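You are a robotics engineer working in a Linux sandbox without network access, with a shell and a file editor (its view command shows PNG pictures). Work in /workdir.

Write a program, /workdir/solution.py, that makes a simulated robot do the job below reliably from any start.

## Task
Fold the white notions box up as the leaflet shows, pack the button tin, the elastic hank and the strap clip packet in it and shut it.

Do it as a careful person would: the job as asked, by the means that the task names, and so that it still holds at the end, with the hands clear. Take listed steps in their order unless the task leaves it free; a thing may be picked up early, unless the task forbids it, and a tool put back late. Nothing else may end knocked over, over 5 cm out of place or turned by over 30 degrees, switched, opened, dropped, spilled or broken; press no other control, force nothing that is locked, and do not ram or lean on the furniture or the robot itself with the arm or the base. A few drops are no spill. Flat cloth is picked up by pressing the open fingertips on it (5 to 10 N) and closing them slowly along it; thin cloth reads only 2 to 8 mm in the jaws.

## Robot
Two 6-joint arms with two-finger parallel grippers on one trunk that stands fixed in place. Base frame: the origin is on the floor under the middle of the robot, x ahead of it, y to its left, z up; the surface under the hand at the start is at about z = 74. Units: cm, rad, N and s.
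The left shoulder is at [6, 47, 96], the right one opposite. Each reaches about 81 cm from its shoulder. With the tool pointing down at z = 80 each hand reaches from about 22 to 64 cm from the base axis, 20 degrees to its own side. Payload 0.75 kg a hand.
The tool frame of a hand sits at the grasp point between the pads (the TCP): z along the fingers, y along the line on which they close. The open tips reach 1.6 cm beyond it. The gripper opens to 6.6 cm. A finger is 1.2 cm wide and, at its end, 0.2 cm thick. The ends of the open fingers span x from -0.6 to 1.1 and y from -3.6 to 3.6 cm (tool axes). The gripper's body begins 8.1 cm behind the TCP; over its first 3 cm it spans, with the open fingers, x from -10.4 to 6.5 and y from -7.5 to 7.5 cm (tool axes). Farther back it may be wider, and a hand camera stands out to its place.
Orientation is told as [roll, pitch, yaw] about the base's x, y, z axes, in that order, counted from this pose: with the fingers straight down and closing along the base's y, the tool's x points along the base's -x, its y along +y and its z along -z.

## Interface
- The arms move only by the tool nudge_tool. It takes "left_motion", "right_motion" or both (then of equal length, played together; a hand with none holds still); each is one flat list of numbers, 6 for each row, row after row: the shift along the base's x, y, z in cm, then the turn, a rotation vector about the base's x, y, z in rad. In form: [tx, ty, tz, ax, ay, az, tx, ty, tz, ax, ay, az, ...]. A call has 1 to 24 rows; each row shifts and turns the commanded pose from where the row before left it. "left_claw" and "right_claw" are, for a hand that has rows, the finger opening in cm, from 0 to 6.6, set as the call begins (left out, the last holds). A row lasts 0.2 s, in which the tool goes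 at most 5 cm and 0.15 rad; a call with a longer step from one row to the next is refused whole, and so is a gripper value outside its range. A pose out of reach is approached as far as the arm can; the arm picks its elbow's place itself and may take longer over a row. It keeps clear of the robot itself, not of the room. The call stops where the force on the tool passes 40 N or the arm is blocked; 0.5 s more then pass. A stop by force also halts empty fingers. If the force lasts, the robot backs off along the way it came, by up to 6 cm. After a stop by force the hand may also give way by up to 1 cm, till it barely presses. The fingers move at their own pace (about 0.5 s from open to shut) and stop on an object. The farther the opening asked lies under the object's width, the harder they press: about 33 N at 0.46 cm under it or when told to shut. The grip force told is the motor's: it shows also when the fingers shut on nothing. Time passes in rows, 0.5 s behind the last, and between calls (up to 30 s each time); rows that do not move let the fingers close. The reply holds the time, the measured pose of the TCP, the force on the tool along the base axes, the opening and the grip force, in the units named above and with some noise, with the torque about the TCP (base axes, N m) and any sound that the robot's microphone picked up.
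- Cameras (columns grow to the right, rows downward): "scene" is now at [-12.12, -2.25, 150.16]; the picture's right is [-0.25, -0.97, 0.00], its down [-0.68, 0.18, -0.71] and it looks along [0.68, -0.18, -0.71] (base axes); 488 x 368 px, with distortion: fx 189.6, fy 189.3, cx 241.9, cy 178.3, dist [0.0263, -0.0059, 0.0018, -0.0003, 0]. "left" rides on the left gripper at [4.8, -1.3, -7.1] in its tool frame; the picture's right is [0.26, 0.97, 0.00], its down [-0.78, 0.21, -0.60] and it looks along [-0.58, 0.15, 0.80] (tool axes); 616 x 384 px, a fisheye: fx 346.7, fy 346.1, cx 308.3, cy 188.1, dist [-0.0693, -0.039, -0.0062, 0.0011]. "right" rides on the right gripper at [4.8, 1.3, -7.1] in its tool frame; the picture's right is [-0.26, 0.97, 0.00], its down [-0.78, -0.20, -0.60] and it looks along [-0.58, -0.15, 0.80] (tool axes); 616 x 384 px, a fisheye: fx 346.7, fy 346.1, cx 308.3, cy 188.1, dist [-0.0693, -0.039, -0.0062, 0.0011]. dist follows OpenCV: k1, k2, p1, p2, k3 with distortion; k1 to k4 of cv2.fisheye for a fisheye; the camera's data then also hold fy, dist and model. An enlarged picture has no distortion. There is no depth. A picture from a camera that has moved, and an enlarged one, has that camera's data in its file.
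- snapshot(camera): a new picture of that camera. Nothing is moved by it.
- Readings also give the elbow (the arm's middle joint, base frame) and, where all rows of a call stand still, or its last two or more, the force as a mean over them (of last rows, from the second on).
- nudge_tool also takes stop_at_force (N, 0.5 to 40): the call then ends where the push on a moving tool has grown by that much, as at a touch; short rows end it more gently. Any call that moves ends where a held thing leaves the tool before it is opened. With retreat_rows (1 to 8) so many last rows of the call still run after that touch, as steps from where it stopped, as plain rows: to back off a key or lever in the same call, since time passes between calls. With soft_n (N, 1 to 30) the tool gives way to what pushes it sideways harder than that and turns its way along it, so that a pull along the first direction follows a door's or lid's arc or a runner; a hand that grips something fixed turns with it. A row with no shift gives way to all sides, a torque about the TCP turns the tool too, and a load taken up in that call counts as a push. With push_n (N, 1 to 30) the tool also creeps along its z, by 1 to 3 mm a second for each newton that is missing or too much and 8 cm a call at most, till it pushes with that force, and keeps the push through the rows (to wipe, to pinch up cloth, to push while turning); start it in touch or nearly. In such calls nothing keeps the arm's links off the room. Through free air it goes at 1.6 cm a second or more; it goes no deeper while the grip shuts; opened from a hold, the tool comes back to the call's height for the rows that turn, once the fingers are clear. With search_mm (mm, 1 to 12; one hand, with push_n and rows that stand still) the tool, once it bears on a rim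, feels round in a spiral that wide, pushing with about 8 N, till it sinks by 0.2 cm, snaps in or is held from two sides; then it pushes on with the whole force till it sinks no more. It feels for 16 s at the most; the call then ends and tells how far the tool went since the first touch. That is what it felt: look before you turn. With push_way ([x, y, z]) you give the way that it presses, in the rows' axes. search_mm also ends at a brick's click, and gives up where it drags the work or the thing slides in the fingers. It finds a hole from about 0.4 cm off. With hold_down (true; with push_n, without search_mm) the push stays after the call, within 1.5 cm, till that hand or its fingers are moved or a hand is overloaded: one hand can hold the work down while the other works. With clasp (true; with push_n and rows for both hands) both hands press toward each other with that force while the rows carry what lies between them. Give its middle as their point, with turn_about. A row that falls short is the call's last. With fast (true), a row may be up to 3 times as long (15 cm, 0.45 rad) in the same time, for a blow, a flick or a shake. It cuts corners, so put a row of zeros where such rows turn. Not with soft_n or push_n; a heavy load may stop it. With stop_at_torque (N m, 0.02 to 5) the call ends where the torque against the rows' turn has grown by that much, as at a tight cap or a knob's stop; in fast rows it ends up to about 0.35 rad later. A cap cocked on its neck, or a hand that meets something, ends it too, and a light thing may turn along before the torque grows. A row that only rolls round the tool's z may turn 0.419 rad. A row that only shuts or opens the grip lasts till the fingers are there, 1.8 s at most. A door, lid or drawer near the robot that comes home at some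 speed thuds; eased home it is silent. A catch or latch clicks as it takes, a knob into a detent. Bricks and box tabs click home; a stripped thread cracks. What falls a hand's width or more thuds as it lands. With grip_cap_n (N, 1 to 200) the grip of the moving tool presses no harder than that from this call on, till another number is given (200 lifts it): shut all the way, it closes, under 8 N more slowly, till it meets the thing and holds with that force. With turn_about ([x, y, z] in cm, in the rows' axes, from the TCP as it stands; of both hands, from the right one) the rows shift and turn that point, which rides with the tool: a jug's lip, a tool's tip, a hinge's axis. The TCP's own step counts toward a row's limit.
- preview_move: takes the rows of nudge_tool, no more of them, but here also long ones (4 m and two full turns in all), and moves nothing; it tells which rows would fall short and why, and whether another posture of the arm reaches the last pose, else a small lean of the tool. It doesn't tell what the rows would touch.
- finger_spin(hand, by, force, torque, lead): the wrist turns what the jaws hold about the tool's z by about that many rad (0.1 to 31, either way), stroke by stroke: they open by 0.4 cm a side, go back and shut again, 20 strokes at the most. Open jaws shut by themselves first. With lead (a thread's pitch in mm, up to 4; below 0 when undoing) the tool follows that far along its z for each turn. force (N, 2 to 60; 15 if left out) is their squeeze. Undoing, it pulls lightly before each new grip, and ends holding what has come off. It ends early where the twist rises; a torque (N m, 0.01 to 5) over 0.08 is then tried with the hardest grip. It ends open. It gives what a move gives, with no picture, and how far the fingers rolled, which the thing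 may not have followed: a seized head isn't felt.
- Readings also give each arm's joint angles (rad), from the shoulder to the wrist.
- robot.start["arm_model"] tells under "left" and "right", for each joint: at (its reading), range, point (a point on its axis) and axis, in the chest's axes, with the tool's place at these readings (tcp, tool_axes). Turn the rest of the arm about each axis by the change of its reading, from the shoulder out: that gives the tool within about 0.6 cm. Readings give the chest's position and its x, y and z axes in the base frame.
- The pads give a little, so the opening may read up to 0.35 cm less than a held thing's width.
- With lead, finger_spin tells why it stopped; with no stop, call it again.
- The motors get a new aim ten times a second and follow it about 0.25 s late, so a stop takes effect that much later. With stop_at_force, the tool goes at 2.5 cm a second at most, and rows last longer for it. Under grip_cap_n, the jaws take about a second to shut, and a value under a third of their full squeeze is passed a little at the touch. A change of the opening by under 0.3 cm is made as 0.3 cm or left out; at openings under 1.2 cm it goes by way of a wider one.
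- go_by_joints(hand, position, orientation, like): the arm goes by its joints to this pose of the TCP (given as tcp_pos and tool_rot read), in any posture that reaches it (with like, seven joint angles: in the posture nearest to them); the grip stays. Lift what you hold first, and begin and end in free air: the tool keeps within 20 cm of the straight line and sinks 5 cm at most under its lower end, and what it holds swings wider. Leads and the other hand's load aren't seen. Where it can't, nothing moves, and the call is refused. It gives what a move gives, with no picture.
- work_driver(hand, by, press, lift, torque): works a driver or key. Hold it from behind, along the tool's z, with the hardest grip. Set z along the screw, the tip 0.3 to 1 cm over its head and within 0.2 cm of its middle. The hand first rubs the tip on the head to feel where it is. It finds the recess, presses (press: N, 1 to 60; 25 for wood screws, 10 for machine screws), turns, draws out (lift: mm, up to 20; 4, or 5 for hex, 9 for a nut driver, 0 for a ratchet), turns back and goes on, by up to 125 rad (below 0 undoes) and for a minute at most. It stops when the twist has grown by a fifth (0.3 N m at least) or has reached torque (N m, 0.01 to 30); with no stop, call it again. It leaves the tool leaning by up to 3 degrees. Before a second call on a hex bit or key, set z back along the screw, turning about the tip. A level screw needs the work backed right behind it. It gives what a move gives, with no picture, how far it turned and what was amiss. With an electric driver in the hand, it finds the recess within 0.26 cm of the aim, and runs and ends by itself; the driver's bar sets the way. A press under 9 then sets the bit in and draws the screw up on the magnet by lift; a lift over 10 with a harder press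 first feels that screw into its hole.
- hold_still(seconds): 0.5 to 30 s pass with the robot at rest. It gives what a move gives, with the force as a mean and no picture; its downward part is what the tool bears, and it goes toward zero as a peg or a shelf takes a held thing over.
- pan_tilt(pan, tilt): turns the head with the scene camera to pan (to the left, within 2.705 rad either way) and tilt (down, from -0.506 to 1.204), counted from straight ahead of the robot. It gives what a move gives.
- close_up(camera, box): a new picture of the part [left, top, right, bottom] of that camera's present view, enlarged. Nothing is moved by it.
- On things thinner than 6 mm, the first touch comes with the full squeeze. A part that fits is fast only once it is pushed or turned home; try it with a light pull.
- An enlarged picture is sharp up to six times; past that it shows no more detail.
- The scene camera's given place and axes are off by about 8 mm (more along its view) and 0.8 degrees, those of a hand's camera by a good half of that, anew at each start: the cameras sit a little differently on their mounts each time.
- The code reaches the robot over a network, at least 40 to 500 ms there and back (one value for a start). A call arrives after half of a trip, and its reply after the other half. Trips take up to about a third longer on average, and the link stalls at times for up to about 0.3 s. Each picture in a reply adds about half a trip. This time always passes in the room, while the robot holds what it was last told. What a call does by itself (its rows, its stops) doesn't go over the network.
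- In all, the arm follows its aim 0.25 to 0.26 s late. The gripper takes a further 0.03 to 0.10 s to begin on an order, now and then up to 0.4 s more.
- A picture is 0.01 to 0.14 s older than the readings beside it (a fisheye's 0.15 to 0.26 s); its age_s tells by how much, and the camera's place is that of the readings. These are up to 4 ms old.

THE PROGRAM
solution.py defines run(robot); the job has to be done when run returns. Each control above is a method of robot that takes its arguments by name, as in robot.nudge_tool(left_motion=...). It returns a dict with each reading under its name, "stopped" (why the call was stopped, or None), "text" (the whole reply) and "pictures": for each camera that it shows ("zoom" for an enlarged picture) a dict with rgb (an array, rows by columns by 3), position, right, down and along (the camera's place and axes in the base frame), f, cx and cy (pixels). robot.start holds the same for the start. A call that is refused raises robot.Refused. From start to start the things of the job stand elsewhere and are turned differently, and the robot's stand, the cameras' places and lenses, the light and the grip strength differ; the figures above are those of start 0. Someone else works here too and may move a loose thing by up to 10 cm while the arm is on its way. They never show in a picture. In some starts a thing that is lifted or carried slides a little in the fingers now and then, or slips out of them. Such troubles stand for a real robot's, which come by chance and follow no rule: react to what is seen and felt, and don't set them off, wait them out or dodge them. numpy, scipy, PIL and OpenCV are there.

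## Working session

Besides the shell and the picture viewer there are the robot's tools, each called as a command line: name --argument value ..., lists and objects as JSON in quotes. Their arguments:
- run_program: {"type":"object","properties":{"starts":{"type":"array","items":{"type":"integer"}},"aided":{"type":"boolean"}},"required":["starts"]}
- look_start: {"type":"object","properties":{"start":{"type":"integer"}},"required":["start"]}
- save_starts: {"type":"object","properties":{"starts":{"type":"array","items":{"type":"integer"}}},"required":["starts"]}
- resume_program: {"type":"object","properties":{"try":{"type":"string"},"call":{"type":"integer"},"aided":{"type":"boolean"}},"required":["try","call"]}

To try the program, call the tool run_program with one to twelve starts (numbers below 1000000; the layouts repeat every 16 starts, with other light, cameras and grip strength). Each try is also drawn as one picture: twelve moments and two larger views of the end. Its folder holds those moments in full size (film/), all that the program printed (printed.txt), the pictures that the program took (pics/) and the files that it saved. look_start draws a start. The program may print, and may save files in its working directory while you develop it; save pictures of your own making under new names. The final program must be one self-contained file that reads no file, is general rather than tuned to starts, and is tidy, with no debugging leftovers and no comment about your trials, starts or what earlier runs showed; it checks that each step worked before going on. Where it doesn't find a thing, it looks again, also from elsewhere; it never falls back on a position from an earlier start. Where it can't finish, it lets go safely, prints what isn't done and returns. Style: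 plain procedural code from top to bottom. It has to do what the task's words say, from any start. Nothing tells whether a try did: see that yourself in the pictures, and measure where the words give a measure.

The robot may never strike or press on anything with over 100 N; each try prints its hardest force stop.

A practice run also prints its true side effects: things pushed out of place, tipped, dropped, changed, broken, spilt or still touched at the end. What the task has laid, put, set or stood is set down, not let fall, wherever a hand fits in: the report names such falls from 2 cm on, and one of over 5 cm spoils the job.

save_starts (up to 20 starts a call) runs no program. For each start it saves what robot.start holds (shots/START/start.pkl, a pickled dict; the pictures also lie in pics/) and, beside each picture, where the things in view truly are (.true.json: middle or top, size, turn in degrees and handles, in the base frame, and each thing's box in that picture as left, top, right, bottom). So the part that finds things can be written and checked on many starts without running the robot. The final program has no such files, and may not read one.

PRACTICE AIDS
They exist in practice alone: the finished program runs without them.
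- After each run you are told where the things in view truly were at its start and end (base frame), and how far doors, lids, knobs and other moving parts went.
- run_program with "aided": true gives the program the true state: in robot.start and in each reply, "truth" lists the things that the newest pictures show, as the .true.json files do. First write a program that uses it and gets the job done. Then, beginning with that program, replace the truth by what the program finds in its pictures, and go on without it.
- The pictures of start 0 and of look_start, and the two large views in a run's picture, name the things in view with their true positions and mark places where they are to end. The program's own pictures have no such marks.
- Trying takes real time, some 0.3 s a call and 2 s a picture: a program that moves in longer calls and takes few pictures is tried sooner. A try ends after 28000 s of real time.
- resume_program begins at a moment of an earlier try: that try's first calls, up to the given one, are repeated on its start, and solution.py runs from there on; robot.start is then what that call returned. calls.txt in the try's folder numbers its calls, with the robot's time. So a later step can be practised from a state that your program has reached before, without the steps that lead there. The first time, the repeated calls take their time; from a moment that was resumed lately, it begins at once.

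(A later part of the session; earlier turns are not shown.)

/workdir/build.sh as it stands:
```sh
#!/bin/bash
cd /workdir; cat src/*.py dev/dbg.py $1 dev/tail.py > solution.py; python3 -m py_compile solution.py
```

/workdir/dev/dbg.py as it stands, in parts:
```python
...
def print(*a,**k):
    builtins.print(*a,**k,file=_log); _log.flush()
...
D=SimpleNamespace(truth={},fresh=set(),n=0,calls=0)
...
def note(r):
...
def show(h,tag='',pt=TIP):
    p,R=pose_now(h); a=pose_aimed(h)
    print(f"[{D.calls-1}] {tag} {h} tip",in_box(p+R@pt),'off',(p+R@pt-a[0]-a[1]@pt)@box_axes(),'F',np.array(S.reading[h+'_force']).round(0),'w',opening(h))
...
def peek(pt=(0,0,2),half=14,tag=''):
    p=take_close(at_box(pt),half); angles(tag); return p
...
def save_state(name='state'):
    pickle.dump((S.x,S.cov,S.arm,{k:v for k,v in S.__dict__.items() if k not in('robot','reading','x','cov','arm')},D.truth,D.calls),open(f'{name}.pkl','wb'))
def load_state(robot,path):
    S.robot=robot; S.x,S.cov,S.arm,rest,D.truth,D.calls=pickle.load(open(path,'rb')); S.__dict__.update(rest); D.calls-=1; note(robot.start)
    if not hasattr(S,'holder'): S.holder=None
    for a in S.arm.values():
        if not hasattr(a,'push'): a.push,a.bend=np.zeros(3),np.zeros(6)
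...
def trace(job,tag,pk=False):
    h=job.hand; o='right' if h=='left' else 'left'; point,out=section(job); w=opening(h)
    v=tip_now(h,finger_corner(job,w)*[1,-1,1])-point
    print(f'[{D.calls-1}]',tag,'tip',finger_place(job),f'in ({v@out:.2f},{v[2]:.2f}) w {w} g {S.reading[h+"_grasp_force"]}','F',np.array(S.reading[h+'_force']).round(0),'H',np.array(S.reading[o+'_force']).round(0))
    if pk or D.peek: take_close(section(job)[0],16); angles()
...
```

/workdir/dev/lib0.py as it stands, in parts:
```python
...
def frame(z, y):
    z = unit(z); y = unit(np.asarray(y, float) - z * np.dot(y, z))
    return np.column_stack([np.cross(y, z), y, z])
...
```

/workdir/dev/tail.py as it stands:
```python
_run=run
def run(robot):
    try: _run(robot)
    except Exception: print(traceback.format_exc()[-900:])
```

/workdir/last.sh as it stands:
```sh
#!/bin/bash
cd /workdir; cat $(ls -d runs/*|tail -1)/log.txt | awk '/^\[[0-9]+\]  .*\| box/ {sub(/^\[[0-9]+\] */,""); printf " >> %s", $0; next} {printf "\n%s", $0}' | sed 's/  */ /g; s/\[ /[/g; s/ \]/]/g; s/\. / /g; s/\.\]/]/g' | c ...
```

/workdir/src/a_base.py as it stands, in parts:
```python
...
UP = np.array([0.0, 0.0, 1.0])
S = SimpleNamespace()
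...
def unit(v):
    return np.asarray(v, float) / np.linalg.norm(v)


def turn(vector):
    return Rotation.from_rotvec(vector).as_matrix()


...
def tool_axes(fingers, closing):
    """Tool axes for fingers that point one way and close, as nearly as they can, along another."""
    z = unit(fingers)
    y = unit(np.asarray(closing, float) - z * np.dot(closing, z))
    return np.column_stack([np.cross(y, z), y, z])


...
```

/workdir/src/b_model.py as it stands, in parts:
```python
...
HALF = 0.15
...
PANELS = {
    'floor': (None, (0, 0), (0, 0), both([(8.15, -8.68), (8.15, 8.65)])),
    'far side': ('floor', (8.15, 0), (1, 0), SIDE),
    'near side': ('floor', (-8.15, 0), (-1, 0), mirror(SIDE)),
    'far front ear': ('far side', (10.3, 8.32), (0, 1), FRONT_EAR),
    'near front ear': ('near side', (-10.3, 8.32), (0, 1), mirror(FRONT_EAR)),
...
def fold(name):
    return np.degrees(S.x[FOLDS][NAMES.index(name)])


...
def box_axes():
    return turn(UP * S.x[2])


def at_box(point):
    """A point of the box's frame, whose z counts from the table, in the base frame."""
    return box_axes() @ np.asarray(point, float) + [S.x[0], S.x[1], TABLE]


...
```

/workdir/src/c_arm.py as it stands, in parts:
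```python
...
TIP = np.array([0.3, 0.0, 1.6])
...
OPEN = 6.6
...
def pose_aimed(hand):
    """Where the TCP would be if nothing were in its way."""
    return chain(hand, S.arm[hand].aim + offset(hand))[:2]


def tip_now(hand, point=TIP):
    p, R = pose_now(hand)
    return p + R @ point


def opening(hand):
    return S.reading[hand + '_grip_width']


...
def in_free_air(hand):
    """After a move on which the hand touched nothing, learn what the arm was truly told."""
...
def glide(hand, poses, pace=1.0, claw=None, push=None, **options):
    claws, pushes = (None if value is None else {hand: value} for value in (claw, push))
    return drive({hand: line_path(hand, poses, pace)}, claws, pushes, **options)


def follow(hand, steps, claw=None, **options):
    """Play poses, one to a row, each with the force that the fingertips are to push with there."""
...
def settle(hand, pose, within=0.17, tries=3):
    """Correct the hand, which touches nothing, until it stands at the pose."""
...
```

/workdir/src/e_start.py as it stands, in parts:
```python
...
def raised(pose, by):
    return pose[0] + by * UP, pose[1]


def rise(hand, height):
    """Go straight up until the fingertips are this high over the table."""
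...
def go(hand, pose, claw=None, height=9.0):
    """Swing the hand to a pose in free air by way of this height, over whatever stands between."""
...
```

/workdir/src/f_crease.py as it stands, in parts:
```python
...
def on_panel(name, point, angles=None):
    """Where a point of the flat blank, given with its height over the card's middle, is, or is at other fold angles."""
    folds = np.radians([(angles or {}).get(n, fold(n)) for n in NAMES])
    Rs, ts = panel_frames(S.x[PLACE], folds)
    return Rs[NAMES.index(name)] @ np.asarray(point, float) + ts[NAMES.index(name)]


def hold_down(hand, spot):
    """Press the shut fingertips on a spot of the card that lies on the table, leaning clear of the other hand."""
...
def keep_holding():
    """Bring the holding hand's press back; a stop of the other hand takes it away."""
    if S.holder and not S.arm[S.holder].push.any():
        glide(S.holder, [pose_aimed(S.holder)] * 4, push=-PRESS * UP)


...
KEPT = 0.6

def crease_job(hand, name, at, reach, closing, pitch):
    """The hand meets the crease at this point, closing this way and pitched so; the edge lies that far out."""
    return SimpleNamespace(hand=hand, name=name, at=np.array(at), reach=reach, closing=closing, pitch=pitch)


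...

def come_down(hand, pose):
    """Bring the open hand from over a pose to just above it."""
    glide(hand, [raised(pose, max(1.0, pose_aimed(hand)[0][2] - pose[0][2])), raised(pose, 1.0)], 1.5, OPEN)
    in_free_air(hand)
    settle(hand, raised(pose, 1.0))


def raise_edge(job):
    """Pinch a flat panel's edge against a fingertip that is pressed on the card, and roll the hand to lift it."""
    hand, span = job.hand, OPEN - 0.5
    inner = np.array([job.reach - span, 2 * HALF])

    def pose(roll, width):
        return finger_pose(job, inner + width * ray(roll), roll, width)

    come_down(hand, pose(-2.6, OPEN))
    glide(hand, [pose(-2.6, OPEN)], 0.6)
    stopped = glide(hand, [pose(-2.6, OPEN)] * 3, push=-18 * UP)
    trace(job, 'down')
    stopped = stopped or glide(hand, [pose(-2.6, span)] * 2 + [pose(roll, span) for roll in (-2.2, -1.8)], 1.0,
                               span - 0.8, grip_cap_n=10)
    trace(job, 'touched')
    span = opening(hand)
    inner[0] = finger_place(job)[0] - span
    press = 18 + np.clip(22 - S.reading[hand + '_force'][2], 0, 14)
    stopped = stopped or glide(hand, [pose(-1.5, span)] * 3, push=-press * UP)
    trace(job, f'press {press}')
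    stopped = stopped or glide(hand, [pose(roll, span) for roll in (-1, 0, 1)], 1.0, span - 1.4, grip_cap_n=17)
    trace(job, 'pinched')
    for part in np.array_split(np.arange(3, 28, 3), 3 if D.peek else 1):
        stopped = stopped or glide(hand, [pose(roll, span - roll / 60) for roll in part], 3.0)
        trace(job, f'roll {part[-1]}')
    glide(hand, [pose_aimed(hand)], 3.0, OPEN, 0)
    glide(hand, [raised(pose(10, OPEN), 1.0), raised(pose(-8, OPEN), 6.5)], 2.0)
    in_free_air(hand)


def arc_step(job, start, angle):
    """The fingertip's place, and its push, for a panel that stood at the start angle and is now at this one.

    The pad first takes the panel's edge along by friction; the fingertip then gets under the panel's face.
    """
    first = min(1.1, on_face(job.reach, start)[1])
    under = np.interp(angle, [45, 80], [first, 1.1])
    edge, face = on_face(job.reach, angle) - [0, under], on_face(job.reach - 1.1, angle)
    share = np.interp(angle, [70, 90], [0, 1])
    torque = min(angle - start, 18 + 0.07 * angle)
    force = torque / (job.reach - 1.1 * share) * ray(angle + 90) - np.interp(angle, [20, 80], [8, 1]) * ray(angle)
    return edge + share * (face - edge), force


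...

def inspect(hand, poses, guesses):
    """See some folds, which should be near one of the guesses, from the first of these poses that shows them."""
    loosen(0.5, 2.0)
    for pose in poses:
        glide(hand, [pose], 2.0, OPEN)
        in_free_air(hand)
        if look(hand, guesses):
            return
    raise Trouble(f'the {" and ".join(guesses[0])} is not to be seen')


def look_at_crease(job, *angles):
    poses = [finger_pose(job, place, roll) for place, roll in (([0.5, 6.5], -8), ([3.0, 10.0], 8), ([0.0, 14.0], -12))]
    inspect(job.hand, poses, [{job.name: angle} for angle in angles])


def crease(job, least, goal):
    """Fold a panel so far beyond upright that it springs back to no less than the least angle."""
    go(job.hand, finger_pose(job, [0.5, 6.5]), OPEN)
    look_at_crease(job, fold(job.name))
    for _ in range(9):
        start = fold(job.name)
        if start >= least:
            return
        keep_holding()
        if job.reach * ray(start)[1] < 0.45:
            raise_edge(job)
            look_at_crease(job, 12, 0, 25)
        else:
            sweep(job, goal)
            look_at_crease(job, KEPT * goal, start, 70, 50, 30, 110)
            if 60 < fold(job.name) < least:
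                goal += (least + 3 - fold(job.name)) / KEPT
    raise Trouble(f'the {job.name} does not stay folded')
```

resume_program --try "043_start10" --call 238 --aided true

```text
start 10: the program ran to its end; ended at 388 s after 24 calls; force stops 0; side effects: notions box is still touched; picture: runs/048_start10/film.png
truly, at the start (base frame, cm): white notions box middle [40.4, 8.5, 74.1], turned 180.0 degrees; button tin middle [33.7, 36.0, 75.0], turned -88.0 degrees; white notions box inside top [40.4, 8.3, 74.3], turned 180.0 degrees; elastic hank middle [44.0, 38.2, 74.9], turned -96.0 degrees; strap clip packet middle [42.7, -33.1, 75.0], turned -77.0 degrees; white notions box inner wall middle [40.4, 24.2, 74.1], turned to 0.0 degrees (shut 90.0, open 0.0); white notions box wall top middle [40.4, 21.8, 74.1], turned to -0.0 degrees (shut 90.0, open 0.0); white notions box front wall middle [40.4, 19.3, 74.1], turned to -0.0 degrees (shut 90.0, open 0.0); white notions box right front ear middle [30.1, 19.5, 74.1], turned to -0.0 degrees (shut 90.0, open 0.0); white notions box left front ear middle [50.7, 19.5, 74.1], turned to -0.0 degrees (shut 90.0, open 0.0); white notions box right back ear middle [30.1, -2.3, 74.1], turned to 0.0 degrees (shut 90.0, open 0.0); white notions box right side middle [30.1, 8.5, 74.1], turned to 0.0 degrees (shut 90.0, open 0.0); white notions box right lid wing middle [31.0, -12.9, 74.1], turned to 0.0 degrees (shut 90.0, open 0.0); white notions box back wall middle [40.4, -2.4, 74.1], turned to -0.0 degrees (shut 90.0, open 0.0); white notions box lid middle [40.4, -12.7, 74.1], turned to 0.0 degrees (shut 90.0, open 0.0); white notions box left side middle [50.7, 8.4, 74.1], turned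 to 0.0 degrees (shut 90.0, open 0.0)
truly, at the end (base frame, cm): white notions box middle [38.0, 3.2, 74.1], turned -178.0 degrees; button tin middle [33.7, 36.0, 75.0], turned -88.0 degrees; white notions box inside top [38.0, 3.1, 74.3], turned -178.0 degrees; elastic hank middle [44.0, 38.2, 74.9], turned -96.0 degrees; strap clip packet middle [42.7, -33.1, 75.0], turned -77.0 degrees; white notions box back wall middle [38.4, -7.6, 74.1], turned to 0.2 degrees (shut 90.0, open 0.0); white notions box left back ear middle [44.6, -5.0, 76.8], turned to 87.8 degrees (shut 90.0, open 0.0); white notions box right back ear middle [32.1, -5.4, 76.8], turned to 87.3 degrees (shut 90.0, open 0.0); white notions box left side middle [46.7, 3.5, 76.2], turned to 75.6 degrees (shut 90.0, open 0.0); white notions box inner wall middle [37.5, 18.8, 75.2], turned to -0.5 degrees (shut 90.0, open 0.0); white notions box right side middle [29.4, 3.0, 76.3], turned to 77.6 degrees (shut 90.0, open 0.0); white notions box wall top middle [37.6, 16.5, 74.3], turned to 22.4 degrees (shut 90.0, open 0.0); white notions box front wall middle [37.6, 14.1, 74.1], turned to -0.0 degrees (shut 90.0, open 0.0); white notions box left front ear middle [43.8, 12.0, 76.9], turned to 85.2 degrees (shut 90.0, open 0.0); white notions box right front ear middle [31.8, 11.6, 76.8], turned to 85.0 degrees (shut 90.0, open 0.0); white notions box lid middle [38.7, -17.9, 74.2], turned to -0.2 degrees (shut 90.0, open 0.0)
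truly, parts that move: white notions box inner wall turns from 90 (shut) to 0 (open) degrees: 0 at the start, -0.5 to 14.9 on the way, -0.5 at the end; white notions box wall top turns from 90 (shut) to 0 (open) degrees: -0 at the start, -0.1 to 46.4 on the way, 22.4 at the end; white notions box front wall turns from 90 (shut) to 0 (open) degrees: -0 at the start, -0.2 to 5.3 on the way, -0 at the end; white notions box right front ear turns from 90 (shut) to 0 (open) degrees: -0 at the start, -0 to 85 on the way, 85 at the end; white notions box left front ear turns from 90 (shut) to 0 (open) degrees: -0 at the start, -0 to 85.3 on the way, 85.2 at the end; white notions box right back ear turns from 90 (shut) to 0 (open) degrees: 0 at the start, 0 to 87.3 on the way, 87.3 at the end; white notions box right side turns from 90 (shut) to 0 (open) degrees: 0 at the start, 0 to 77.6 on the way, 77.6 at the end; white notions box right lid wing turns from 90 (shut) to 0 (open) degrees: 0 at the start, 0 to 0 on the way, 0 at the end
```

```bash
cd /workdir; ./last.sh 260
```

```text
[242] fit left share 0.99 n 138 sur 0.5 place [38.09 3.74] 1.4 FS=75 NS=77 FFE=86 NFE=87 FBE=89 NBE=90 >> true | box [38.0, 3.5] 2 
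[245] at edge tip [8.85 -0.05] in (4.18,0.21) w 4.67 g 5.6 F [-10 17 6] H [2 3 22] >> | box [38.0, 3.4] 2 
[247] to 8 [8.93 0.6] tip [8.75 0.64] in (4.09,0.61) w 4.66 g 5.3 F [-9 16 3] H [4 1 22] >> FW=3 WT=2 | box [38.0, 3.4] 2 
[249] to 28 [8.54 2.05] tip [8.44 2.07] in (3.84,1.26) w 4.67 g 6.4 F [-9 18 4] H [2 2 22] >> FW=5 WT=9 IW=9 | box [38.0, 3.3] 2 
[251] to 44 [7.89 3.05] tip [8.02 2.89] in (3.47,1.74) w 4.69 g 5.5 F [-8 20 5] H [3 1 23] >> FW=5 WT=15 IW=14 | box [38.0, 3.3] 2 
[253] to 60 [7 3.85] tip [6.93 3.75] in (2.41,2.59) w 4.66 g 4.6 F [-7 17 7] H [3 2 21] >> WT=40 IW=15 | box [38.0, 3.3] 2 
[255] to 76 [5.94 4.38] tip [6.52 4.02] in (1.98,2.79) w 4.7 g 6.0 F [-7 18 12] H [2 2 22] >> WT=45 IW=15 | box [38.0, 3.3] 2 
[257] held tip [6.45 4.03] in (1.90,2.79) w 4.72 g 6.7 F [-7 15 12] H [2 2 22] >> WT=46 IW=15 | box [38.0, 3.2] 2 >> WT=22 | box [38.0, 3.2] 2 
[262] fit left share 0.99 n 137 sur 0.8 place [38.04 3.49] 1.4 FS=75 NS=77 FFE=86 NFE=87 FBE=89 NBE=90 WT=21 >> true WT=22 | box [38.0, 3.2] 2 
saved at 262
```

```bash
cd /workdir; cp src/f_crease.py old/f_crease_pinch.py; python3 - <<'E'
s=open('src/f_crease.py').read()
a=s.index('def crease_job'); b=s.index('def inspect')
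s=s[:a]+'''def crease_job(hand, name, at, reach, closing, pitch=0.0, base=0.0):
    """The hand meets the crease at this point, closing this way and pitched so; the edge lies that far out.

    The front wall has the inner wall standing off it at an angle; its own length is then the base.
    """
    return SimpleNamespace(hand=hand, name=name, at=np.array(at), reach=reach, closing=closing, pitch=pitch, base=base)


def section(job):
    """Where the hand meets a crease, on the table, and the level way out across it."""
    return at_box([*job.at, 0]), box_axes() @ np.r_[PANELS[job.name][2], 0.0]


def ray(angle):
    return np.array([np.cos(np.radians(angle)), np.sin(np.radians(angle))])


def slope(job, angle):
    """How steeply the card stands at its edge when it is pushed to this angle of the crease."""
    bent = fold('wall top') + fold('inner wall') + np.clip(2.5 * (angle - fold(job.name)), 0, 18)
    return angle + bent * (job.base > 0)


def on_face(job, angle, from_edge=0.0):
    """A point on the card's outer face in the section across its crease: outwards, and up from the table."""
    steep = slope(job, angle)
    return np.array([0, HALF]) + job.base * ray(angle) + (job.reach - from_edge) * ray(steep) + HALF * ray(steep - 90)


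def finger_corner(job, width=OPEN):
    """The lowest corner of the outer finger's pad, in the tool frame."""
    side = np.sign(np.dot(job.closing, PANELS[job.name][2]))
    return np.array([TIP[0] - 0.5 * np.sign(job.pitch), side * width / 2, TIP[2]])


def finger_pose(job, place, roll=-8.0, width=OPEN):
    """The pose with the outer fingertip at a place of the section and the hand rolled inwards about the crease."""
    point, out = section(job)
    R = tool_axes(-UP, box_axes() @ np.r_[job.closing, 0.0]) @ turn([0, np.radians(job.pitch), 0])
    R = turn(np.cross(out, UP) * np.radians(roll)) @ R
    return point + place[0] * out + place[1] * UP - R @ finger_corner(job, width), R


def finger_place(job):
    """Where in the section the outer fingertip is."""
    point, out = section(job)
    off = tip_now(job.hand, finger_corner(job, opening(job.hand))) - point
    return np.array([off @ out, off[2]])


def play(job, steps):
    """Play steps of the section, each a place of the outer fingertip, its push and the hand's roll."""
    out = section(job)[1]
    return follow(job.hand, [(finger_pose(job, place, roll), force[0] * out + force[1] * UP) for place, force, roll in steps])


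def meet_edge(job, place, force, roll):
    """Come down outside the card's edge and push against it."""
    hand, outside, down = job.hand, place + [0.6, 0], np.array([0, -5.0 * (place[1] < 0.1)])
    pose = finger_pose(job, outside, roll)
    glide(hand, [raised(pose, max(1.0, pose_aimed(hand)[0][2] - pose[0][2])), raised(pose, 1.0)], 1.5, OPEN)
    in_free_air(hand)
    settle(hand, raised(pose, 1.0))
    return play(job, [(outside + [0, 0.5], 0 * down, roll)] + [(outside, down, roll)] * 2
                + [(outside + t * (place - outside), down + t * force, roll) for t in (0.3, 0.6, 1, 1)])


def leave_edge(job):
    outside = finger_place(job) + [1.5, 0]
    glide(job.hand, [finger_pose(job, outside), finger_pose(job, [outside[0], max(6.5, outside[1] + 3)])], 1.5, push=0)
    in_free_air(job.hand)


def lift_step(job, angle):
    force = min(angle * 1.8, 25) / job.reach * ray(angle + 90) - D.P * ray(angle)
    return on_face(job, angle), force, min(angle / 2 - 6, 15)


def lift_edge(job):
    """Push a fingertip hard against a flat panel's cut edge and take it up by friction till the crease breaks."""
    stopped = meet_edge(job, *lift_step(job, 0))
    trace(job, 'at edge')
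    for part in np.array_split(np.r_[0, 1, 2, np.arange(4, 49, 4)], 4 if D.peek else 1):
        stopped = stopped or play(job, [lift_step(job, angle) for angle in part])
        trace(job, f'to {part[-1]} {on_face(job, part[-1])}')
    leave_edge(job)


def sweep_step(job, angle, start):
    """The step for a panel that stood at the start angle and is now at this one.

    The pad first takes the panel's edge along by friction; the fingertip then gets under the panel's face.
    """
    steep, edge = slope(job, angle), on_face(job, angle)
    under = np.interp(steep, [45, 80], [min(1.1, on_face(job, start)[1]), 1.1])
    share = np.interp(steep, [70, 90], [0, 1])
    place = (1 - share) * (edge - [0, under]) + share * on_face(job, angle, 1.1)
    lever = edge + share * (place - edge)
    torque = np.clip(angle - start, 0, 18 + 0.07 * angle)
    force = torque / (lever @ lever) * np.array([-lever[1], lever[0]]) - np.interp(steep, [20, 80], [8, 1]) * unit(lever)
    return place, force, np.interp(angle, [30, 70], [-8, -22 if job.base else -8])


def sweep(job, goal):
    """Fold a panel to the goal with the outer finger, keep it there till the crease has set, and let it go."""
    start = fold(job.name)
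    stopped = meet_edge(job, *sweep_step(job, start, start))
    trace(job, 'at edge')
    angles = np.linspace(start, goal, int((goal - start) * (job.base + job.reach) / 25) + 2)[1:]
    for part in (np.array_split(angles, 5) if D.peek else [angles]):
        stopped = stopped or play(job, [sweep_step(job, angle, start) for angle in part])
        trace(job, f'to {part[-1]:.0f} {sweep_step(job, part[-1], start)[0]}')
    if not stopped:
        note(S.robot.hold_still(seconds=12))
        trace(job, 'held', True)
        play(job, [sweep_step(job, angle, angle) for angle in np.linspace(goal, KEPT * goal - 15, 8)])
    leave_edge(job)


'''+s[b:]
s=s.replace('''        if job.reach * ray(start)[1] < 0.45:
            raise_edge(job)
            look_at_crease(job, 12, 0, 25)''','''        if on_face(job, start)[1] < 0.45:
            lift_edge(job)
            look_at_crease(job, 20, 0, 10)''')
open('src/f_crease.py','w').write(s)
E
echo "D.P=12" >> dev/dbg.py
cat > dev/e23.py <<'E'
def run(robot):
    load_state(robot,'/workdir/runs/030_start10/state.pkl')
    D.peek=True
    hold_down('right',(0,-4))
    for job in (crease_job('left','far side',(8.15,4),4.2,(-1,0),16),crease_job('left','near side',(-8.15,4),4.2,(-1,0),16)):
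        go(job.hand, finger_pose(job, [0.5, 6.5]), OPEN)
        look_at_crease(job, 0)
        for D.P in (12,15):
            keep_holding()
            lift_edge(job); look_at_crease(job, 20, 0, 10)
            if fold(job.name)>5: break
E
./build.sh dev/e23.py
```

```text
(no output)
```

resume_program --try "030_start10" --call 45 --aided true

```text
start 10: the program ran to its end; ended at 138 s after 72 calls; force stops 0; side effects: notions box is still touched; picture: runs/049_start10/film.png
truly, at the start (base frame, cm): white notions box middle [40.4, 8.5, 74.1], turned 180.0 degrees; button tin middle [33.7, 36.0, 75.0], turned -88.0 degrees; white notions box inside top [40.4, 8.3, 74.3], turned 180.0 degrees; elastic hank middle [44.0, 38.2, 74.9], turned -96.0 degrees; strap clip packet middle [42.7, -33.1, 75.0], turned -77.0 degrees; white notions box inner wall middle [40.4, 24.2, 74.1], turned to 0.0 degrees (shut 90.0, open 0.0); white notions box wall top middle [40.4, 21.8, 74.1], turned to -0.0 degrees (shut 90.0, open 0.0); white notions box front wall middle [40.4, 19.3, 74.1], turned to -0.0 degrees (shut 90.0, open 0.0); white notions box right front ear middle [30.1, 19.5, 74.1], turned to -0.0 degrees (shut 90.0, open 0.0); white notions box left front ear middle [50.7, 19.5, 74.1], turned to -0.0 degrees (shut 90.0, open 0.0); white notions box right back ear middle [30.1, -2.3, 74.1], turned to 0.0 degrees (shut 90.0, open 0.0); white notions box right side middle [30.1, 8.5, 74.1], turned to 0.0 degrees (shut 90.0, open 0.0); white notions box right lid wing middle [31.0, -12.9, 74.1], turned to 0.0 degrees (shut 90.0, open 0.0); white notions box back wall middle [40.4, -2.4, 74.1], turned to -0.0 degrees (shut 90.0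, open 0.0); white notions box lid middle [40.4, -12.7, 74.1], turned to 0.0 degrees (shut 90.0, open 0.0); white notions box left side middle [50.7, 8.4, 74.1], turned to 0.0 degrees (shut 90.0, open 0.0)
truly, at the end (base frame, cm): white notions box middle [39.0, 2.9, 74.1], turned 179.0 degrees; button tin middle [33.7, 36.0, 75.0], turned -88.0 degrees; white notions box inside top [39.0, 2.8, 74.3], turned 179.0 degrees; elastic hank middle [44.0, 38.2, 74.9], turned -96.0 degrees; strap clip packet middle [42.6, -33.4, 75.0], turned -77.0 degrees; white notions box back wall middle [38.8, -7.9, 74.2], turned to 0.2 degrees (shut 90.0, open 0.0); white notions box right side middle [28.7, 3.1, 74.1], turned to 0.1 degrees (shut 90.0, open 0.0); white notions box right front ear middle [28.9, 14.2, 74.2], turned to 0.0 degrees (shut 90.0, open 0.0); white notions box left side middle [49.3, 2.7, 74.2], turned to 0.1 degrees (shut 90.0, open 0.0); white notions box left back ear middle [49.1, -8.0, 74.2], turned to 0.2 degrees (shut 90.0, open 0.0); white notions box right back ear middle [28.5, -7.6, 74.2], turned to 0.1 degrees (shut 90.0, open 0.0); white notions box front wall middle [39.2, 13.8, 74.2], turned to 0.3 degrees (shut 90.0, open 0.0); white notions box wall top middle [39.2, 16.2, 74.2], turned to -0.0 degrees (shut 90.0, open 0.0); white notions box inner wall middle [39.3, 18.7, 74.2], turned to -0.0 degrees (shut 90.0, open 0.0); white notions box lid middle [38.6, -18.2, 74.2], turned to -0.3 degrees (shut 90.0, open 0.0); white notions box left lid wing middle [47.9, -18.6, 74.2], turned to 0.1 degrees (shut 90.0, open 0.0)
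truly, parts that move: white notions box inner wall turns from 90 (shut) to 0 (open) degrees: 0 at the start, 0 to 0 on the way, -0 at the end; white notions box wall top turns from 90 (shut) to 0 (open) degrees: -0 at the start, -0 to -0 on the way, -0 at the end; white notions box front wall turns from 90 (shut) to 0 (open) degrees: -0 at the start, -0 to 0.3 on the way, 0.3 at the end; white notions box right front ear turns from 90 (shut) to 0 (open) degrees: -0 at the start, -0 to -0 on the way, 0 at the end; white notions box left front ear turns from 90 (shut) to 0 (open) degrees: -0 at the start, -0 to -0 on the way, 0 at the end; white notions box right back ear turns from 90 (shut) to 0 (open) degrees: 0 at the start, 0 to 0.1 on the way, 0.1 at the end; white notions box right side turns from 90 (shut) to 0 (open) degrees: 0 at the start, 0 to 5.3 on the way, 0.1 at the end; white notions box right lid wing turns from 90 (shut) to 0 (open) degrees: 0 at the start, 0 to 0.1 on the way, 0.1 at the end
```

```bash
cd /workdir; ./last.sh 260
```

```text
[53] fit left share 1.00 n 186 sur 0.4 place [38.53 3.56] -0.2 >> true | box [38.3, 3.5] 0 
[57] at edge tip [4.06 -0.08] in (-2.49,0.66) w 6.6 g 0.3 F [22 -9 -0] H [1 2 24] >> | box [38.3, 3.4] 0 
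[59] to 4 [4.2 0.29] tip [3.92 -0.01] in (-2.66,0.59) w 6.6 g 0.1 F [23 -7 -6] H [1 1 23] >> | box [38.2, 3.4] 1 
[61] to 20 [4 1.45] tip [3.56 0.77] in (-3.03,0.49) w 6.6 g 0.3 F [22 -7 -7] H [1 1 25] >> FS=10 | box [38.0, 3.5] 1 
[63] to 36 [3.49 2.5] tip [-0 1.35] in (-6.49,0.27) w 6.59 g 0.1 F [10 -10 -4] H [2 2 22] >> | box [37.9, 3.5] 2 
[65] to 48 [2.92 3.17] tip [-0.31 1.74] in (-6.72,0.31) w 6.58 g 0.1 F [9 -9 -3] H [2 1 22] >> | box [37.9, 3.5] 2 
[69] fit left share 1.00 n 183 sur 1.2 place [38.11 3.6] 1.3 >> true | box [37.9, 3.5] 2 
[71] at edge tip [3.97 -0.02] in (-2.59,0.73) w 6.6 g 0.4 F [24 -6 0] H [-1 -0 25] >> | box [37.8, 3.5] 2 
[73] to 4 [4.2 0.29] tip [3.89 0.05] in (-2.68,0.67) w 6.6 g 0.2 F [24 -6 -4] H [-1 -1 25] >> | box [37.7, 3.5] 3 
[75] to 20 [4 1.45] tip [3.46 0.84] in (-3.14,0.60) w 6.6 g 0.3 F [24 -5 -7] H [-0 -1 25] >> FS=10 | box [37.5, 3.6] 4 
[77] to 36 [3.49 2.5] tip [-0.54 1.37] in (-7.02,0.32) w 6.58 g 0.1 F [8 -8 -2] H [-2 1 25] >> | box [37.4, 3.6] 4 
[79] to 48 [2.92 3.17] tip [-0.87 1.74] in (-7.29,0.36) w 6.57 g 0.1 F [9 -10 -2] H [-0 0 24] >> | box [37.4, 3.6] 4 
[83] fit left share 1.00 n 180 sur 1.5 place [37.67 3.7] 3.8 >> true | box [37.4, 3.6] 4 
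[88] fit left share 1.00 n 167 sur 1.1 place [37.32 3.86] 3.4 >> true | box [37.4, 3.6] 4 
[91] at edge tip [4.16 -0.03] in (-2.40,0.74) w 6.6 g 0.1 F [-15 9 8] H [-0 -0 23] >> | box [37.4, 3.6] 4 
[93] to 4 [4.2 0.29] tip [3.72 0.31] in (-2.86,0.86) w 6.6 g 0.2 F [-11 3 -7] H [0 1 23] >> NS=5 | box [37.8, 3.5] 3 
[95] to 20 [4 1.45] tip [0.55 2.03] in (-6.04,1.85) w 6.6 g 0.1 F [-6 6 3] H [-1 -1 24] >> | box [38.0, 3.4] 2 
[97] to 36 [3.49 2.5] tip [0.08 2.58] in (-6.42,1.50) w 6.6 g 0.0 F [-7 5 3] H [0 0 23] >> | box [38.0, 3.4] 2 
[99] to 48 [2.92 3.17] tip [-0.28 3.03] in (-6.71,1.58) w 6.6 g 0.1 F [-7 6 2] H [-0 0 24] >> | box [38.0, 3.4] 2 
[103] fit left share 1.00 n 169 sur 1.7 place [37.92 3.58] 1.5 >> true | box [38.0, 3.4] 2 
[105] at edge tip [3.99 -0.02] in (-2.56,0.77) w 6.6 g 0.0 F [-19 10 8] H [1 -0 22] >> | box [38.1, 3.3] 2 
[107] to 4 [4.2 0.29] tip [3.26 0.37] in (-3.31,0.99) w 6.6 g 0.1 F [-13 4 -7] H [2 0 22] >> NS=5 | box [38.7, 3.0] 0 
[109] to 20 [4 1.45] tip [-0.23 2.05] in (-6.81,1.91) w 6.6 g 0.0 F [-6 6 2] H [2 -0 22] >> | box [39.0, 2.9] -1 
[111] to 36 [3.49 2.5] tip [-0.52 2.47] in (-7.01,1.40) w 6.6 g 0.0 F [-7 6 3] H [3 1 23] >> | box [39.0, 2.9] -1 
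[113] to 48 [2.92 3.17] tip [-0.71 2.7] in (-7.14,1.26) w 6.6 g 0.1 F [-8 7 2] H [4 1 22] >> | box [39.0, 2.9] -1 
[117] fit left share 1.00 n 170 sur 2.5 place [38.95 3.16] -1.6 >> true | box [39.0, 2.9] -1 
```

```bash
cd /workdir; python3 - <<'E'
s=open('src/f_crease.py').read()
o=open('old/f_crease_pinch.py').read()
pinch=o[o.index('def come_down'):o.index('def arc_step')].replace('def raise_edge','def pinch_edge_up')
s=s.replace('def play(job',pinch+'def play(job')
s=s.replace('''    pose = finger_pose(job, outside, roll)
    glide(hand, [raised(pose, max(1.0, pose_aimed(hand)[0][2] - pose[0][2])), raised(pose, 1.0)], 1.5, OPEN)
    in_free_air(hand)
    settle(hand, raised(pose, 1.0))
''','''    come_down(hand, finger_pose(job, outside, roll))
''').replace('D.P * ray','12 * ray').replace('np.arange(4, 49, 4)','np.arange(4, 53, 4)')
s=s.replace("            lift_edge(job)\n            look_at_crease(job, 20, 0, 10)","            pinch_edge_up(job)\n            look_at_crease(job, 12, 0, 25)")
open('src/f_crease.py','w').write(s)
E
cat > src/h_front.py <<'E'


# ---------------------------------------------------------------- the front wall

FRONT = ('front wall', 'wall top', 'inner wall')


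def look_at_front(*guesses):
    job = crease_job('left', 'front wall', (0, 8.65), 4.65, (0, 1))
    poses = [finger_pose(job, place, roll) for place, roll in (([7, 10], -12), ([10, 12], -25), ([4, 15], -10))]
    go('left', poses[0], OPEN, 10.0)
    inspect('left', poses, [dict(zip(FRONT, angles)) for angles in guesses])


def roll_pose(angles, width, gap=0.0):
    """The pose with the inner fingertip on the inner wall's outer face, for these angles of the three creases."""
    point = on_panel('inner wall', [0, 16.5, -HALF - gap], dict(zip(FRONT, angles)))
    lean = np.radians(np.interp(sum(angles), [200, 260], [20, 0]))
    R = box_axes() @ tool_axes([0, -np.sin(lean), -np.cos(lean)], [0, 1, 0])
    corner = np.array([TIP[0], -width / 2 - np.interp(sum(angles), [150, 200], [0.2, 0]), TIP[2]])
    return point - R @ corner, R


def roll_over():
    """Push the inner wall over the ears with one finger, get the other behind the front wall, and shut them."""
    start = np.array([fold(name) for name in FRONT])
    pose = roll_pose(start, 4.4, 0.8)
    glide('left', [raised(pose, 4.0)], 2.0, 4.4)
    in_free_air('left')
    settle('left', raised(pose, 4.0), 0.25)
    upright = np.array([90, min(90, start[1] + 14), start[2] + 7])
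    ways = [np.linspace(start, upright, 10), np.linspace(upright, [90, 90, max(28, upright[2])], 14)]
    glide('left', [pose], 1.0)
    for way in ways:
        for part in np.array_split(way, 2):
            stopped = glide('left', [roll_pose(angles, 4.4) for angles in part], 1.0)
            show('left', f'{part[-1]}', TIP - [0, opening('left') / 2, 0]); peek((0, 6, 2))
    for first, last, width in ((28, 45, 3.4), (45, 60, 2.6), (60, 75, 1.9), (75, 90, 0.0)):
        stopped = glide('left', [roll_pose([90, 90, angle], max(width, 1.0)) for angle in np.linspace(first, last, 4)], 1.0,
                        width, grip_cap_n=200)
        show('left', f'{last} g {S.reading["left_grasp_force"]}', TIP - [0, opening('left') / 2, 0]); peek((0, 6, 2))
    note(S.robot.hold_still(seconds=4))
    show('left'); peek((0, 6, 2))
    glide('left', [pose_aimed('left')] * 3, 1.0, 3.0)
    peek((0, 6, 2))
    rise('left', 10.0)
E
cat > dev/e24.py <<'E'
def run(robot):
    load_state(robot,'/workdir/runs/048_start10/state.pkl')
    D.only=('FW','WT','IW','FS','NS','FFE','NFE'); D.peek=True
    sweep(crease_job('left','front wall',(0,8.65),4.65,(0,1),0,4.3),92)
    look_at_front((50,25,0),(30,40,0),(0,22,0))
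    save_state(); print('saved at',D.calls-1)
    roll_over()
    look_at_front((90,90,90),(55,50,50))
    save_state('state2'); print('saved at',D.calls-1)
E
./build.sh dev/e24.py
```

```text
(no output)
```

resume_program --try "048_start10" --call 262 --aided true

```text
start 10: the program ran to its end; ended at 448 s after 46 calls; force stops 1, the hardest at 40 N; side effects: notions box is still touched; picture: runs/050_start10/film.png
truly, at the start (base frame, cm): white notions box middle [40.4, 8.5, 74.1], turned 180.0 degrees; button tin middle [33.7, 36.0, 75.0], turned -88.0 degrees; white notions box inside top [40.4, 8.3, 74.3], turned 180.0 degrees; elastic hank middle [44.0, 38.2, 74.9], turned -96.0 degrees; strap clip packet middle [42.7, -33.1, 75.0], turned -77.0 degrees; white notions box inner wall middle [40.4, 24.2, 74.1], turned to 0.0 degrees (shut 90.0, open 0.0); white notions box wall top middle [40.4, 21.8, 74.1], turned to -0.0 degrees (shut 90.0, open 0.0); white notions box front wall middle [40.4, 19.3, 74.1], turned to -0.0 degrees (shut 90.0, open 0.0); white notions box right front ear middle [30.1, 19.5, 74.1], turned to -0.0 degrees (shut 90.0, open 0.0); white notions box left front ear middle [50.7, 19.5, 74.1], turned to -0.0 degrees (shut 90.0, open 0.0); white notions box right back ear middle [30.1, -2.3, 74.1], turned to 0.0 degrees (shut 90.0, open 0.0); white notions box right side middle [30.1, 8.5, 74.1], turned to 0.0 degrees (shut 90.0, open 0.0); white notions box right lid wing middle [31.0, -12.9, 74.1], turned to 0.0 degrees (shut 90.0, open 0.0); white notions box back wall middle [40.4, -2.4, 74.1], turned to -0.0 degrees (shut 90.0, open 0.0); white notions box lid middle [40.4, -12.7, 74.1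], turned to 0.0 degrees (shut 90.0, open 0.0); white notions box left side middle [50.7, 8.4, 74.1], turned to 0.0 degrees (shut 90.0, open 0.0)
truly, at the end (base frame, cm): white notions box middle [37.8, 3.9, 74.1], turned -177.0 degrees; button tin middle [33.7, 36.0, 75.0], turned -88.0 degrees; white notions box inside top [37.8, 3.8, 74.3], turned -177.0 degrees; elastic hank middle [44.0, 38.2, 74.9], turned -96.0 degrees; strap clip packet middle [42.7, -33.1, 75.0], turned -77.0 degrees; white notions box back wall middle [38.3, -6.9, 74.1], turned to -0.0 degrees (shut 90.0, open 0.0); white notions box left back ear middle [44.3, -4.2, 76.7], turned to 87.6 degrees (shut 90.0, open 0.0); white notions box right back ear middle [32.2, -4.8, 76.6], turned to 87.1 degrees (shut 90.0, open 0.0); white notions box inner wall middle [37.3, 13.3, 79.2], turned to 70.1 degrees (shut 90.0, open 0.0); white notions box wall top middle [37.2, 15.1, 78.0], turned to 30.7 degrees (shut 90.0, open 0.0); white notions box left side middle [46.3, 4.3, 76.3], turned to 80.5 degrees (shut 90.0, open 0.0); white notions box front wall middle [37.3, 13.9, 75.9], turned to 53.7 degrees (shut 90.0, open 0.0); white notions box right side middle [29.4, 3.5, 76.3], turned to 83.3 degrees (shut 90.0, open 0.0); white notions box left front ear middle [43.2, 12.7, 76.7], turned to 85.4 degrees (shut 90.0, open 0.0); white notions box right front ear middle [31.6, 12.2, 76.6], turned to 85.1 degrees (shut 90.0, open 0.0); white notions box lid middle [38.8, -17.2, 74.1], turned to 0.0 degrees (shut 90.0, open 0.0)
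truly, parts that move: white notions box inner wall turns from 90 (shut) to 0 (open) degrees: 0 at the start, -0.5 to 122.6 on the way, 70.1 at the end; white notions box wall top turns from 90 (shut) to 0 (open) degrees: -0 at the start, -0.1 to 56.4 on the way, 30.7 at the end; white notions box front wall turns from 90 (shut) to 0 (open) degrees: -0 at the start, -0.2 to 93.8 on the way, 53.7 at the end; white notions box right front ear turns from 90 (shut) to 0 (open) degrees: -0 at the start, -0 to 109.9 on the way, 85.1 at the end; white notions box left front ear turns from 90 (shut) to 0 (open) degrees: -0 at the start, -0 to 109.9 on the way, 85.4 at the end; white notions box right back ear turns from 90 (shut) to 0 (open) degrees: 0 at the start, 0 to 87.3 on the way, 87.1 at the end; white notions box right side turns from 90 (shut) to 0 (open) degrees: 0 at the start, 0 to 87.5 on the way, 83.3 at the end; white notions box right lid wing turns from 90 (shut) to 0 (open) degrees: 0 at the start, 0 to 0 on the way, 0 at the end
```

```bash
cd /workdir; ./last.sh 260
```

```text
[264] at edge tip [8.65 0.53] in (2.12,1.46) w 6.6 g 0.7 F [-11 15 8] H [3 -0 22] >> FS=76 NS=78 FFE=85 NFE=85 WT=20 | box [38.0, 3.2] 2 
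[266] to 19 [6.51 4.43] tip [6.38 4.33] in (-0.15,5.28) w 6.6 g 0.9 F [0 1 -8] H [2 0 23] >> FS=76 NS=78 FFE=85 NFE=85 FW=14 WT=42 IW=8 | box [38.0, 3.2] 2 
[268] to 39 [4.25 6.31] tip [4.02 6.3] in (-2.46,7.56) w 6.6 g 1.0 F [-0 2 -5] H [2 0 22] >> FS=76 NS=78 FFE=85 NFE=85 FW=35 WT=43 IW=8 | box [38.0, 3.2] 2 
[270] to 59 [1.84 7.35] tip [1.67 7.41] in (-4.60,9.46) w 6.6 g 0.5 F [10 -6 -4] H [2 0 23] >> FS=76 NS=78 FFE=85 NFE=85 FW=56 WT=40 IW=7 | box [38.0, 3.2] 2 
[272] to 75 [-0.31 7.57] tip [-0.47 7.63] in (-6.58,10.13) w 6.6 g 1.0 F [-8 9 2] H [2 1 22] >> FS=76 NS=78 FFE=85 NFE=85 FW=73 WT=40 IW=7 | box [38.0, 3.2] 2 
[274] to 92 [-2.43 7.17] tip [-2.65 7.17] in (-8.74,9.67) w 6.58 g 0.1 F [-7 6 3] H [3 0 22] >> FS=76 NS=78 FFE=97 NFE=95 FW=89 WT=40 IW=7 | box [38.0, 3.2] 2 
[276] held tip [-2.73 7.15] in (-8.83,9.63) w 6.59 g 0.5 F [-3 5 2] H [2 1 22] >> FS=76 NS=78 FFE=98 NFE=96 FW=90 WT=39 IW=7 | box [38.0, 3.2] 2 
[282] fit left share 0.88 n 127 sur 0.5 place [38.11 3.47] 1.2 FS=76 NS=77 FFE=86 NFE=87 FBE=89 NBE=90 FW=52 WT=27 IW=-2 >> true FS=76 NS=78 FFE=85 NFE=85 FW=52 WT=24 | box [38.0, 3.2] 2 
saved at 282
[285] [68.74 33.49 0.72] left tip [0.11 9.89 7.52] off [0.11 0.13 -0.06] F [-7 6 2] w 4.39 >> FS=76 NS=78 FFE=85 NFE=85 FW=71 WT=26 | box [38.0, 3.2] 2 
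[287] [90 41.27 4.61] left tip [0.18 6.6 7.09] off [0.18 0.16 0.09] F [-7 7 3] w 4.39 >> FS=76 NS=78 FFE=98 NFE=97 FW=92 WT=33 IW=4 | box [38.0, 3.2] 2 
[289] [90 63.76 15.4] left tip [0.16 5.37 5.8] off [0.16 -0 0.41] F [-8 7 7] w 4.39 >> FS=78 NS=78 FFE=109 NFE=109 FW=94 WT=52 IW=13 | box [38.0, 3.2] 2 
[291] [90 90 28] left tip [0.22 5.15 4.84] off [0.22 -0.25 1.62] F [-17 17 24] w 4.32 >> FS=81 NS=81 FFE=110 NFE=110 FW=93 WT=43 IW=45 | box [38.0, 3.2] 2 
[293] 45 g 0.1 left tip [0.3 5.17 4.62] off [0.3 -0.67 2.1] F [-18 19 30] w 3.38 >> FS=82 NS=82 FFE=110 NFE=110 FW=93 WT=46 IW=47 | box [38.0, 3.2] 2 
 STOP stopped in row 3 (left hand): the force on the tool passed its limit at 40 N (the readings are from after the stop); the commanded pose is now the mea
[295] 60 g 8.5 left tip [0.45 4.96 4.5] off [-0 0 0] F [7 -5 3] w 3.59 >> FS=84 NS=84 FFE=109 NFE=109 FW=92 WT=46 IW=52 | box [38.0, 3.1] 2 
[297] 75 g 15.2 left tip [0.73 5.88 4.34] off [0.73 -0.93 2.61] F [-10 11 29] w 2.46 >> FS=85 NS=85 FFE=104 NFE=104 FW=91 WT=29 IW=80 | box [38.1, 3.0] 1 
[299] 90 g 27.9 left tip [0.75 7.53 3.12] off [0.75 -0.37 1.54] F [10 -8 7] w 0.84 >> FS=87 NS=87 FFE=90 NFE=90 FW=91 WT=53 IW=122 | box [38.2, 3.0] 1 
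[301] left tip [0.73 7.99 3.07] off [0.73 -0.33 1.49] F [8 -7 6] w 0.8 >> FS=87 NS=88 FFE=90 NFE=90 FW=91 WT=56 IW=122 | box [38.1, 3.0] 1 >> FS=87 NS=87 FFE=89 NFE=89 FW=87 WT=42 IW=103 | box [38.0, 3.3] 2 
[308] fit left share 1.00 n 56 sur 2.5 place [37.95 4.05] 2.5 FS=78 NS=77 FFE=86 NFE=87 FBE=89 NBE=90 FW=56 WT=27 IW=69 >> true FS=80 NS=83 FFE=85 NFE=85 FW=54 WT=31 IW=70 | box [37.8, 3.9] 3 
saved at 308
```

```bash
cd /workdir; sed -i 's/def sweep(job, goal):/def sweep(job, goal, seconds=12):/; s/        note(S.robot.hold_still(seconds=12))\n        trace/XX/' src/f_crease.py; python3 - <<'E'
s=open('/workdir/src/f_crease.py').read()
s=s.replace("        note(S.robot.hold_still(seconds=12))\n        trace(job, 'held', True)","        for _ in range(seconds // 12):\n            note(S.robot.hold_still(seconds=12))\n        trace(job, 'held', True)")
open('/workdir/src/f_crease.py','w').write(s)
E
cat > dev/e25.py <<'E'
def run(robot):
    load_state(robot,'/workdir/runs/040_start10/state.pkl')
    global trace
    _t=trace
    trace=lambda job,tag,pk=False: _t(job,tag,pk) if pk else None
    near=crease_job('left','near side',(-8.15,4),4.2,(-1,0),16); far=crease_job('left','far side',(8.15,4),4.2,(-1,0),16)
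    for job,plan in ((near,((140,12),(140,96),(146,12))),(far,((146,12),(152,12),(158,12)))):
        go(job.hand, finger_pose(job, [0.5, 6.5]), OPEN); look_at_crease(job,fold(job.name))
        for goal,sec in plan:
            sweep(job,goal,sec); look_at_crease(job,85)
E
./build.sh dev/e25.py
```

```text
(no output)
```

resume_program --try "040_start10" --call 160 --aided true

```text
start 10: the program ran to its end; ended at 469 s after 92 calls; force stops 0; side effects: notions box is still touched; picture: runs/051_start10/film.png
truly, at the start (base frame, cm): white notions box middle [40.4, 8.5, 74.1], turned 180.0 degrees; button tin middle [33.7, 36.0, 75.0], turned -88.0 degrees; white notions box inside top [40.4, 8.3, 74.3], turned 180.0 degrees; elastic hank middle [44.0, 38.2, 74.9], turned -96.0 degrees; strap clip packet middle [42.7, -33.1, 75.0], turned -77.0 degrees; white notions box inner wall middle [40.4, 24.2, 74.1], turned to 0.0 degrees (shut 90.0, open 0.0); white notions box wall top middle [40.4, 21.8, 74.1], turned to -0.0 degrees (shut 90.0, open 0.0); white notions box front wall middle [40.4, 19.3, 74.1], turned to -0.0 degrees (shut 90.0, open 0.0); white notions box right front ear middle [30.1, 19.5, 74.1], turned to -0.0 degrees (shut 90.0, open 0.0); white notions box left front ear middle [50.7, 19.5, 74.1], turned to -0.0 degrees (shut 90.0, open 0.0); white notions box right back ear middle [30.1, -2.3, 74.1], turned to 0.0 degrees (shut 90.0, open 0.0); white notions box right side middle [30.1, 8.5, 74.1], turned to 0.0 degrees (shut 90.0, open 0.0); white notions box right lid wing middle [31.0, -12.9, 74.1], turned to 0.0 degrees (shut 90.0, open 0.0); white notions box back wall middle [40.4, -2.4, 74.1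], turned to -0.0 degrees (shut 90.0, open 0.0); white notions box lid middle [40.4, -12.7, 74.1], turned to 0.0 degrees (shut 90.0, open 0.0); white notions box left side middle [50.7, 8.4, 74.1], turned to 0.0 degrees (shut 90.0, open 0.0)
truly, at the end (base frame, cm): white notions box middle [38.1, 3.3, 74.1], turned -178.0 degrees; button tin middle [33.7, 36.0, 75.0], turned -88.0 degrees; white notions box inside top [38.1, 3.1, 74.3], turned -178.0 degrees; elastic hank middle [44.0, 38.2, 74.9], turned -96.0 degrees; strap clip packet middle [42.7, -33.1, 75.0], turned -77.0 degrees; white notions box back wall middle [38.4, -7.5, 74.2], turned to 0.3 degrees (shut 90.0, open 0.0); white notions box left side middle [46.3, 3.6, 76.3], turned to 88.8 degrees (shut 90.0, open 0.0); white notions box left front ear middle [46.8, 14.5, 76.3], turned to -18.2 degrees (shut 90.0, open 0.0); white notions box right side middle [29.9, 3.0, 76.3], turned to 88.5 degrees (shut 90.0, open 0.0); white notions box left back ear middle [47.4, -7.1, 76.3], turned to -18.2 degrees (shut 90.0, open 0.0); white notions box right back ear middle [29.5, -7.6, 76.3], turned to -18.0 degrees (shut 90.0, open 0.0); white notions box front wall middle [37.8, 14.1, 74.2], turned to 0.0 degrees (shut 90.0, open 0.0); white notions box wall top middle [37.7, 16.6, 74.2], turned to -0.0 degrees (shut 90.0, open 0.0); white notions box inner wall middle [37.6, 19.1, 74.2], turned to -0.0 degrees (shut 90.0, open 0.0); white notions box lid middle [38.8, -17.8, 74.2], turned to -0.3 degrees (shut 90.0, open 0.0); white notions box right front ear middle [28.7, 13.9, 76.3], turned to -17.9 degrees (shut 90.0, open 0.0)
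truly, parts that move: white notions box inner wall turns from 90 (shut) to 0 (open) degrees: 0 at the start, 0 to 0 on the way, -0 at the end; white notions box wall top turns from 90 (shut) to 0 (open) degrees: -0 at the start, -0 to -0 on the way, -0 at the end; white notions box front wall turns from 90 (shut) to 0 (open) degrees: -0 at the start, -0 to -0 on the way, 0 at the end; white notions box right front ear turns from 90 (shut) to 0 (open) degrees: -0 at the start, -36.5 to -0 on the way, -17.9 at the end; white notions box left front ear turns from 90 (shut) to 0 (open) degrees: -0 at the start, -39.1 to -0 on the way, -18.2 at the end; white notions box right back ear turns from 90 (shut) to 0 (open) degrees: 0 at the start, -36.4 to 0 on the way, -18 at the end; white notions box right side turns from 90 (shut) to 0 (open) degrees: 0 at the start, 0 to 148.4 on the way, 88.5 at the end; white notions box right lid wing turns from 90 (shut) to 0 (open) degrees: 0 at the start, 0 to 0 on the way, 0 at the end
```

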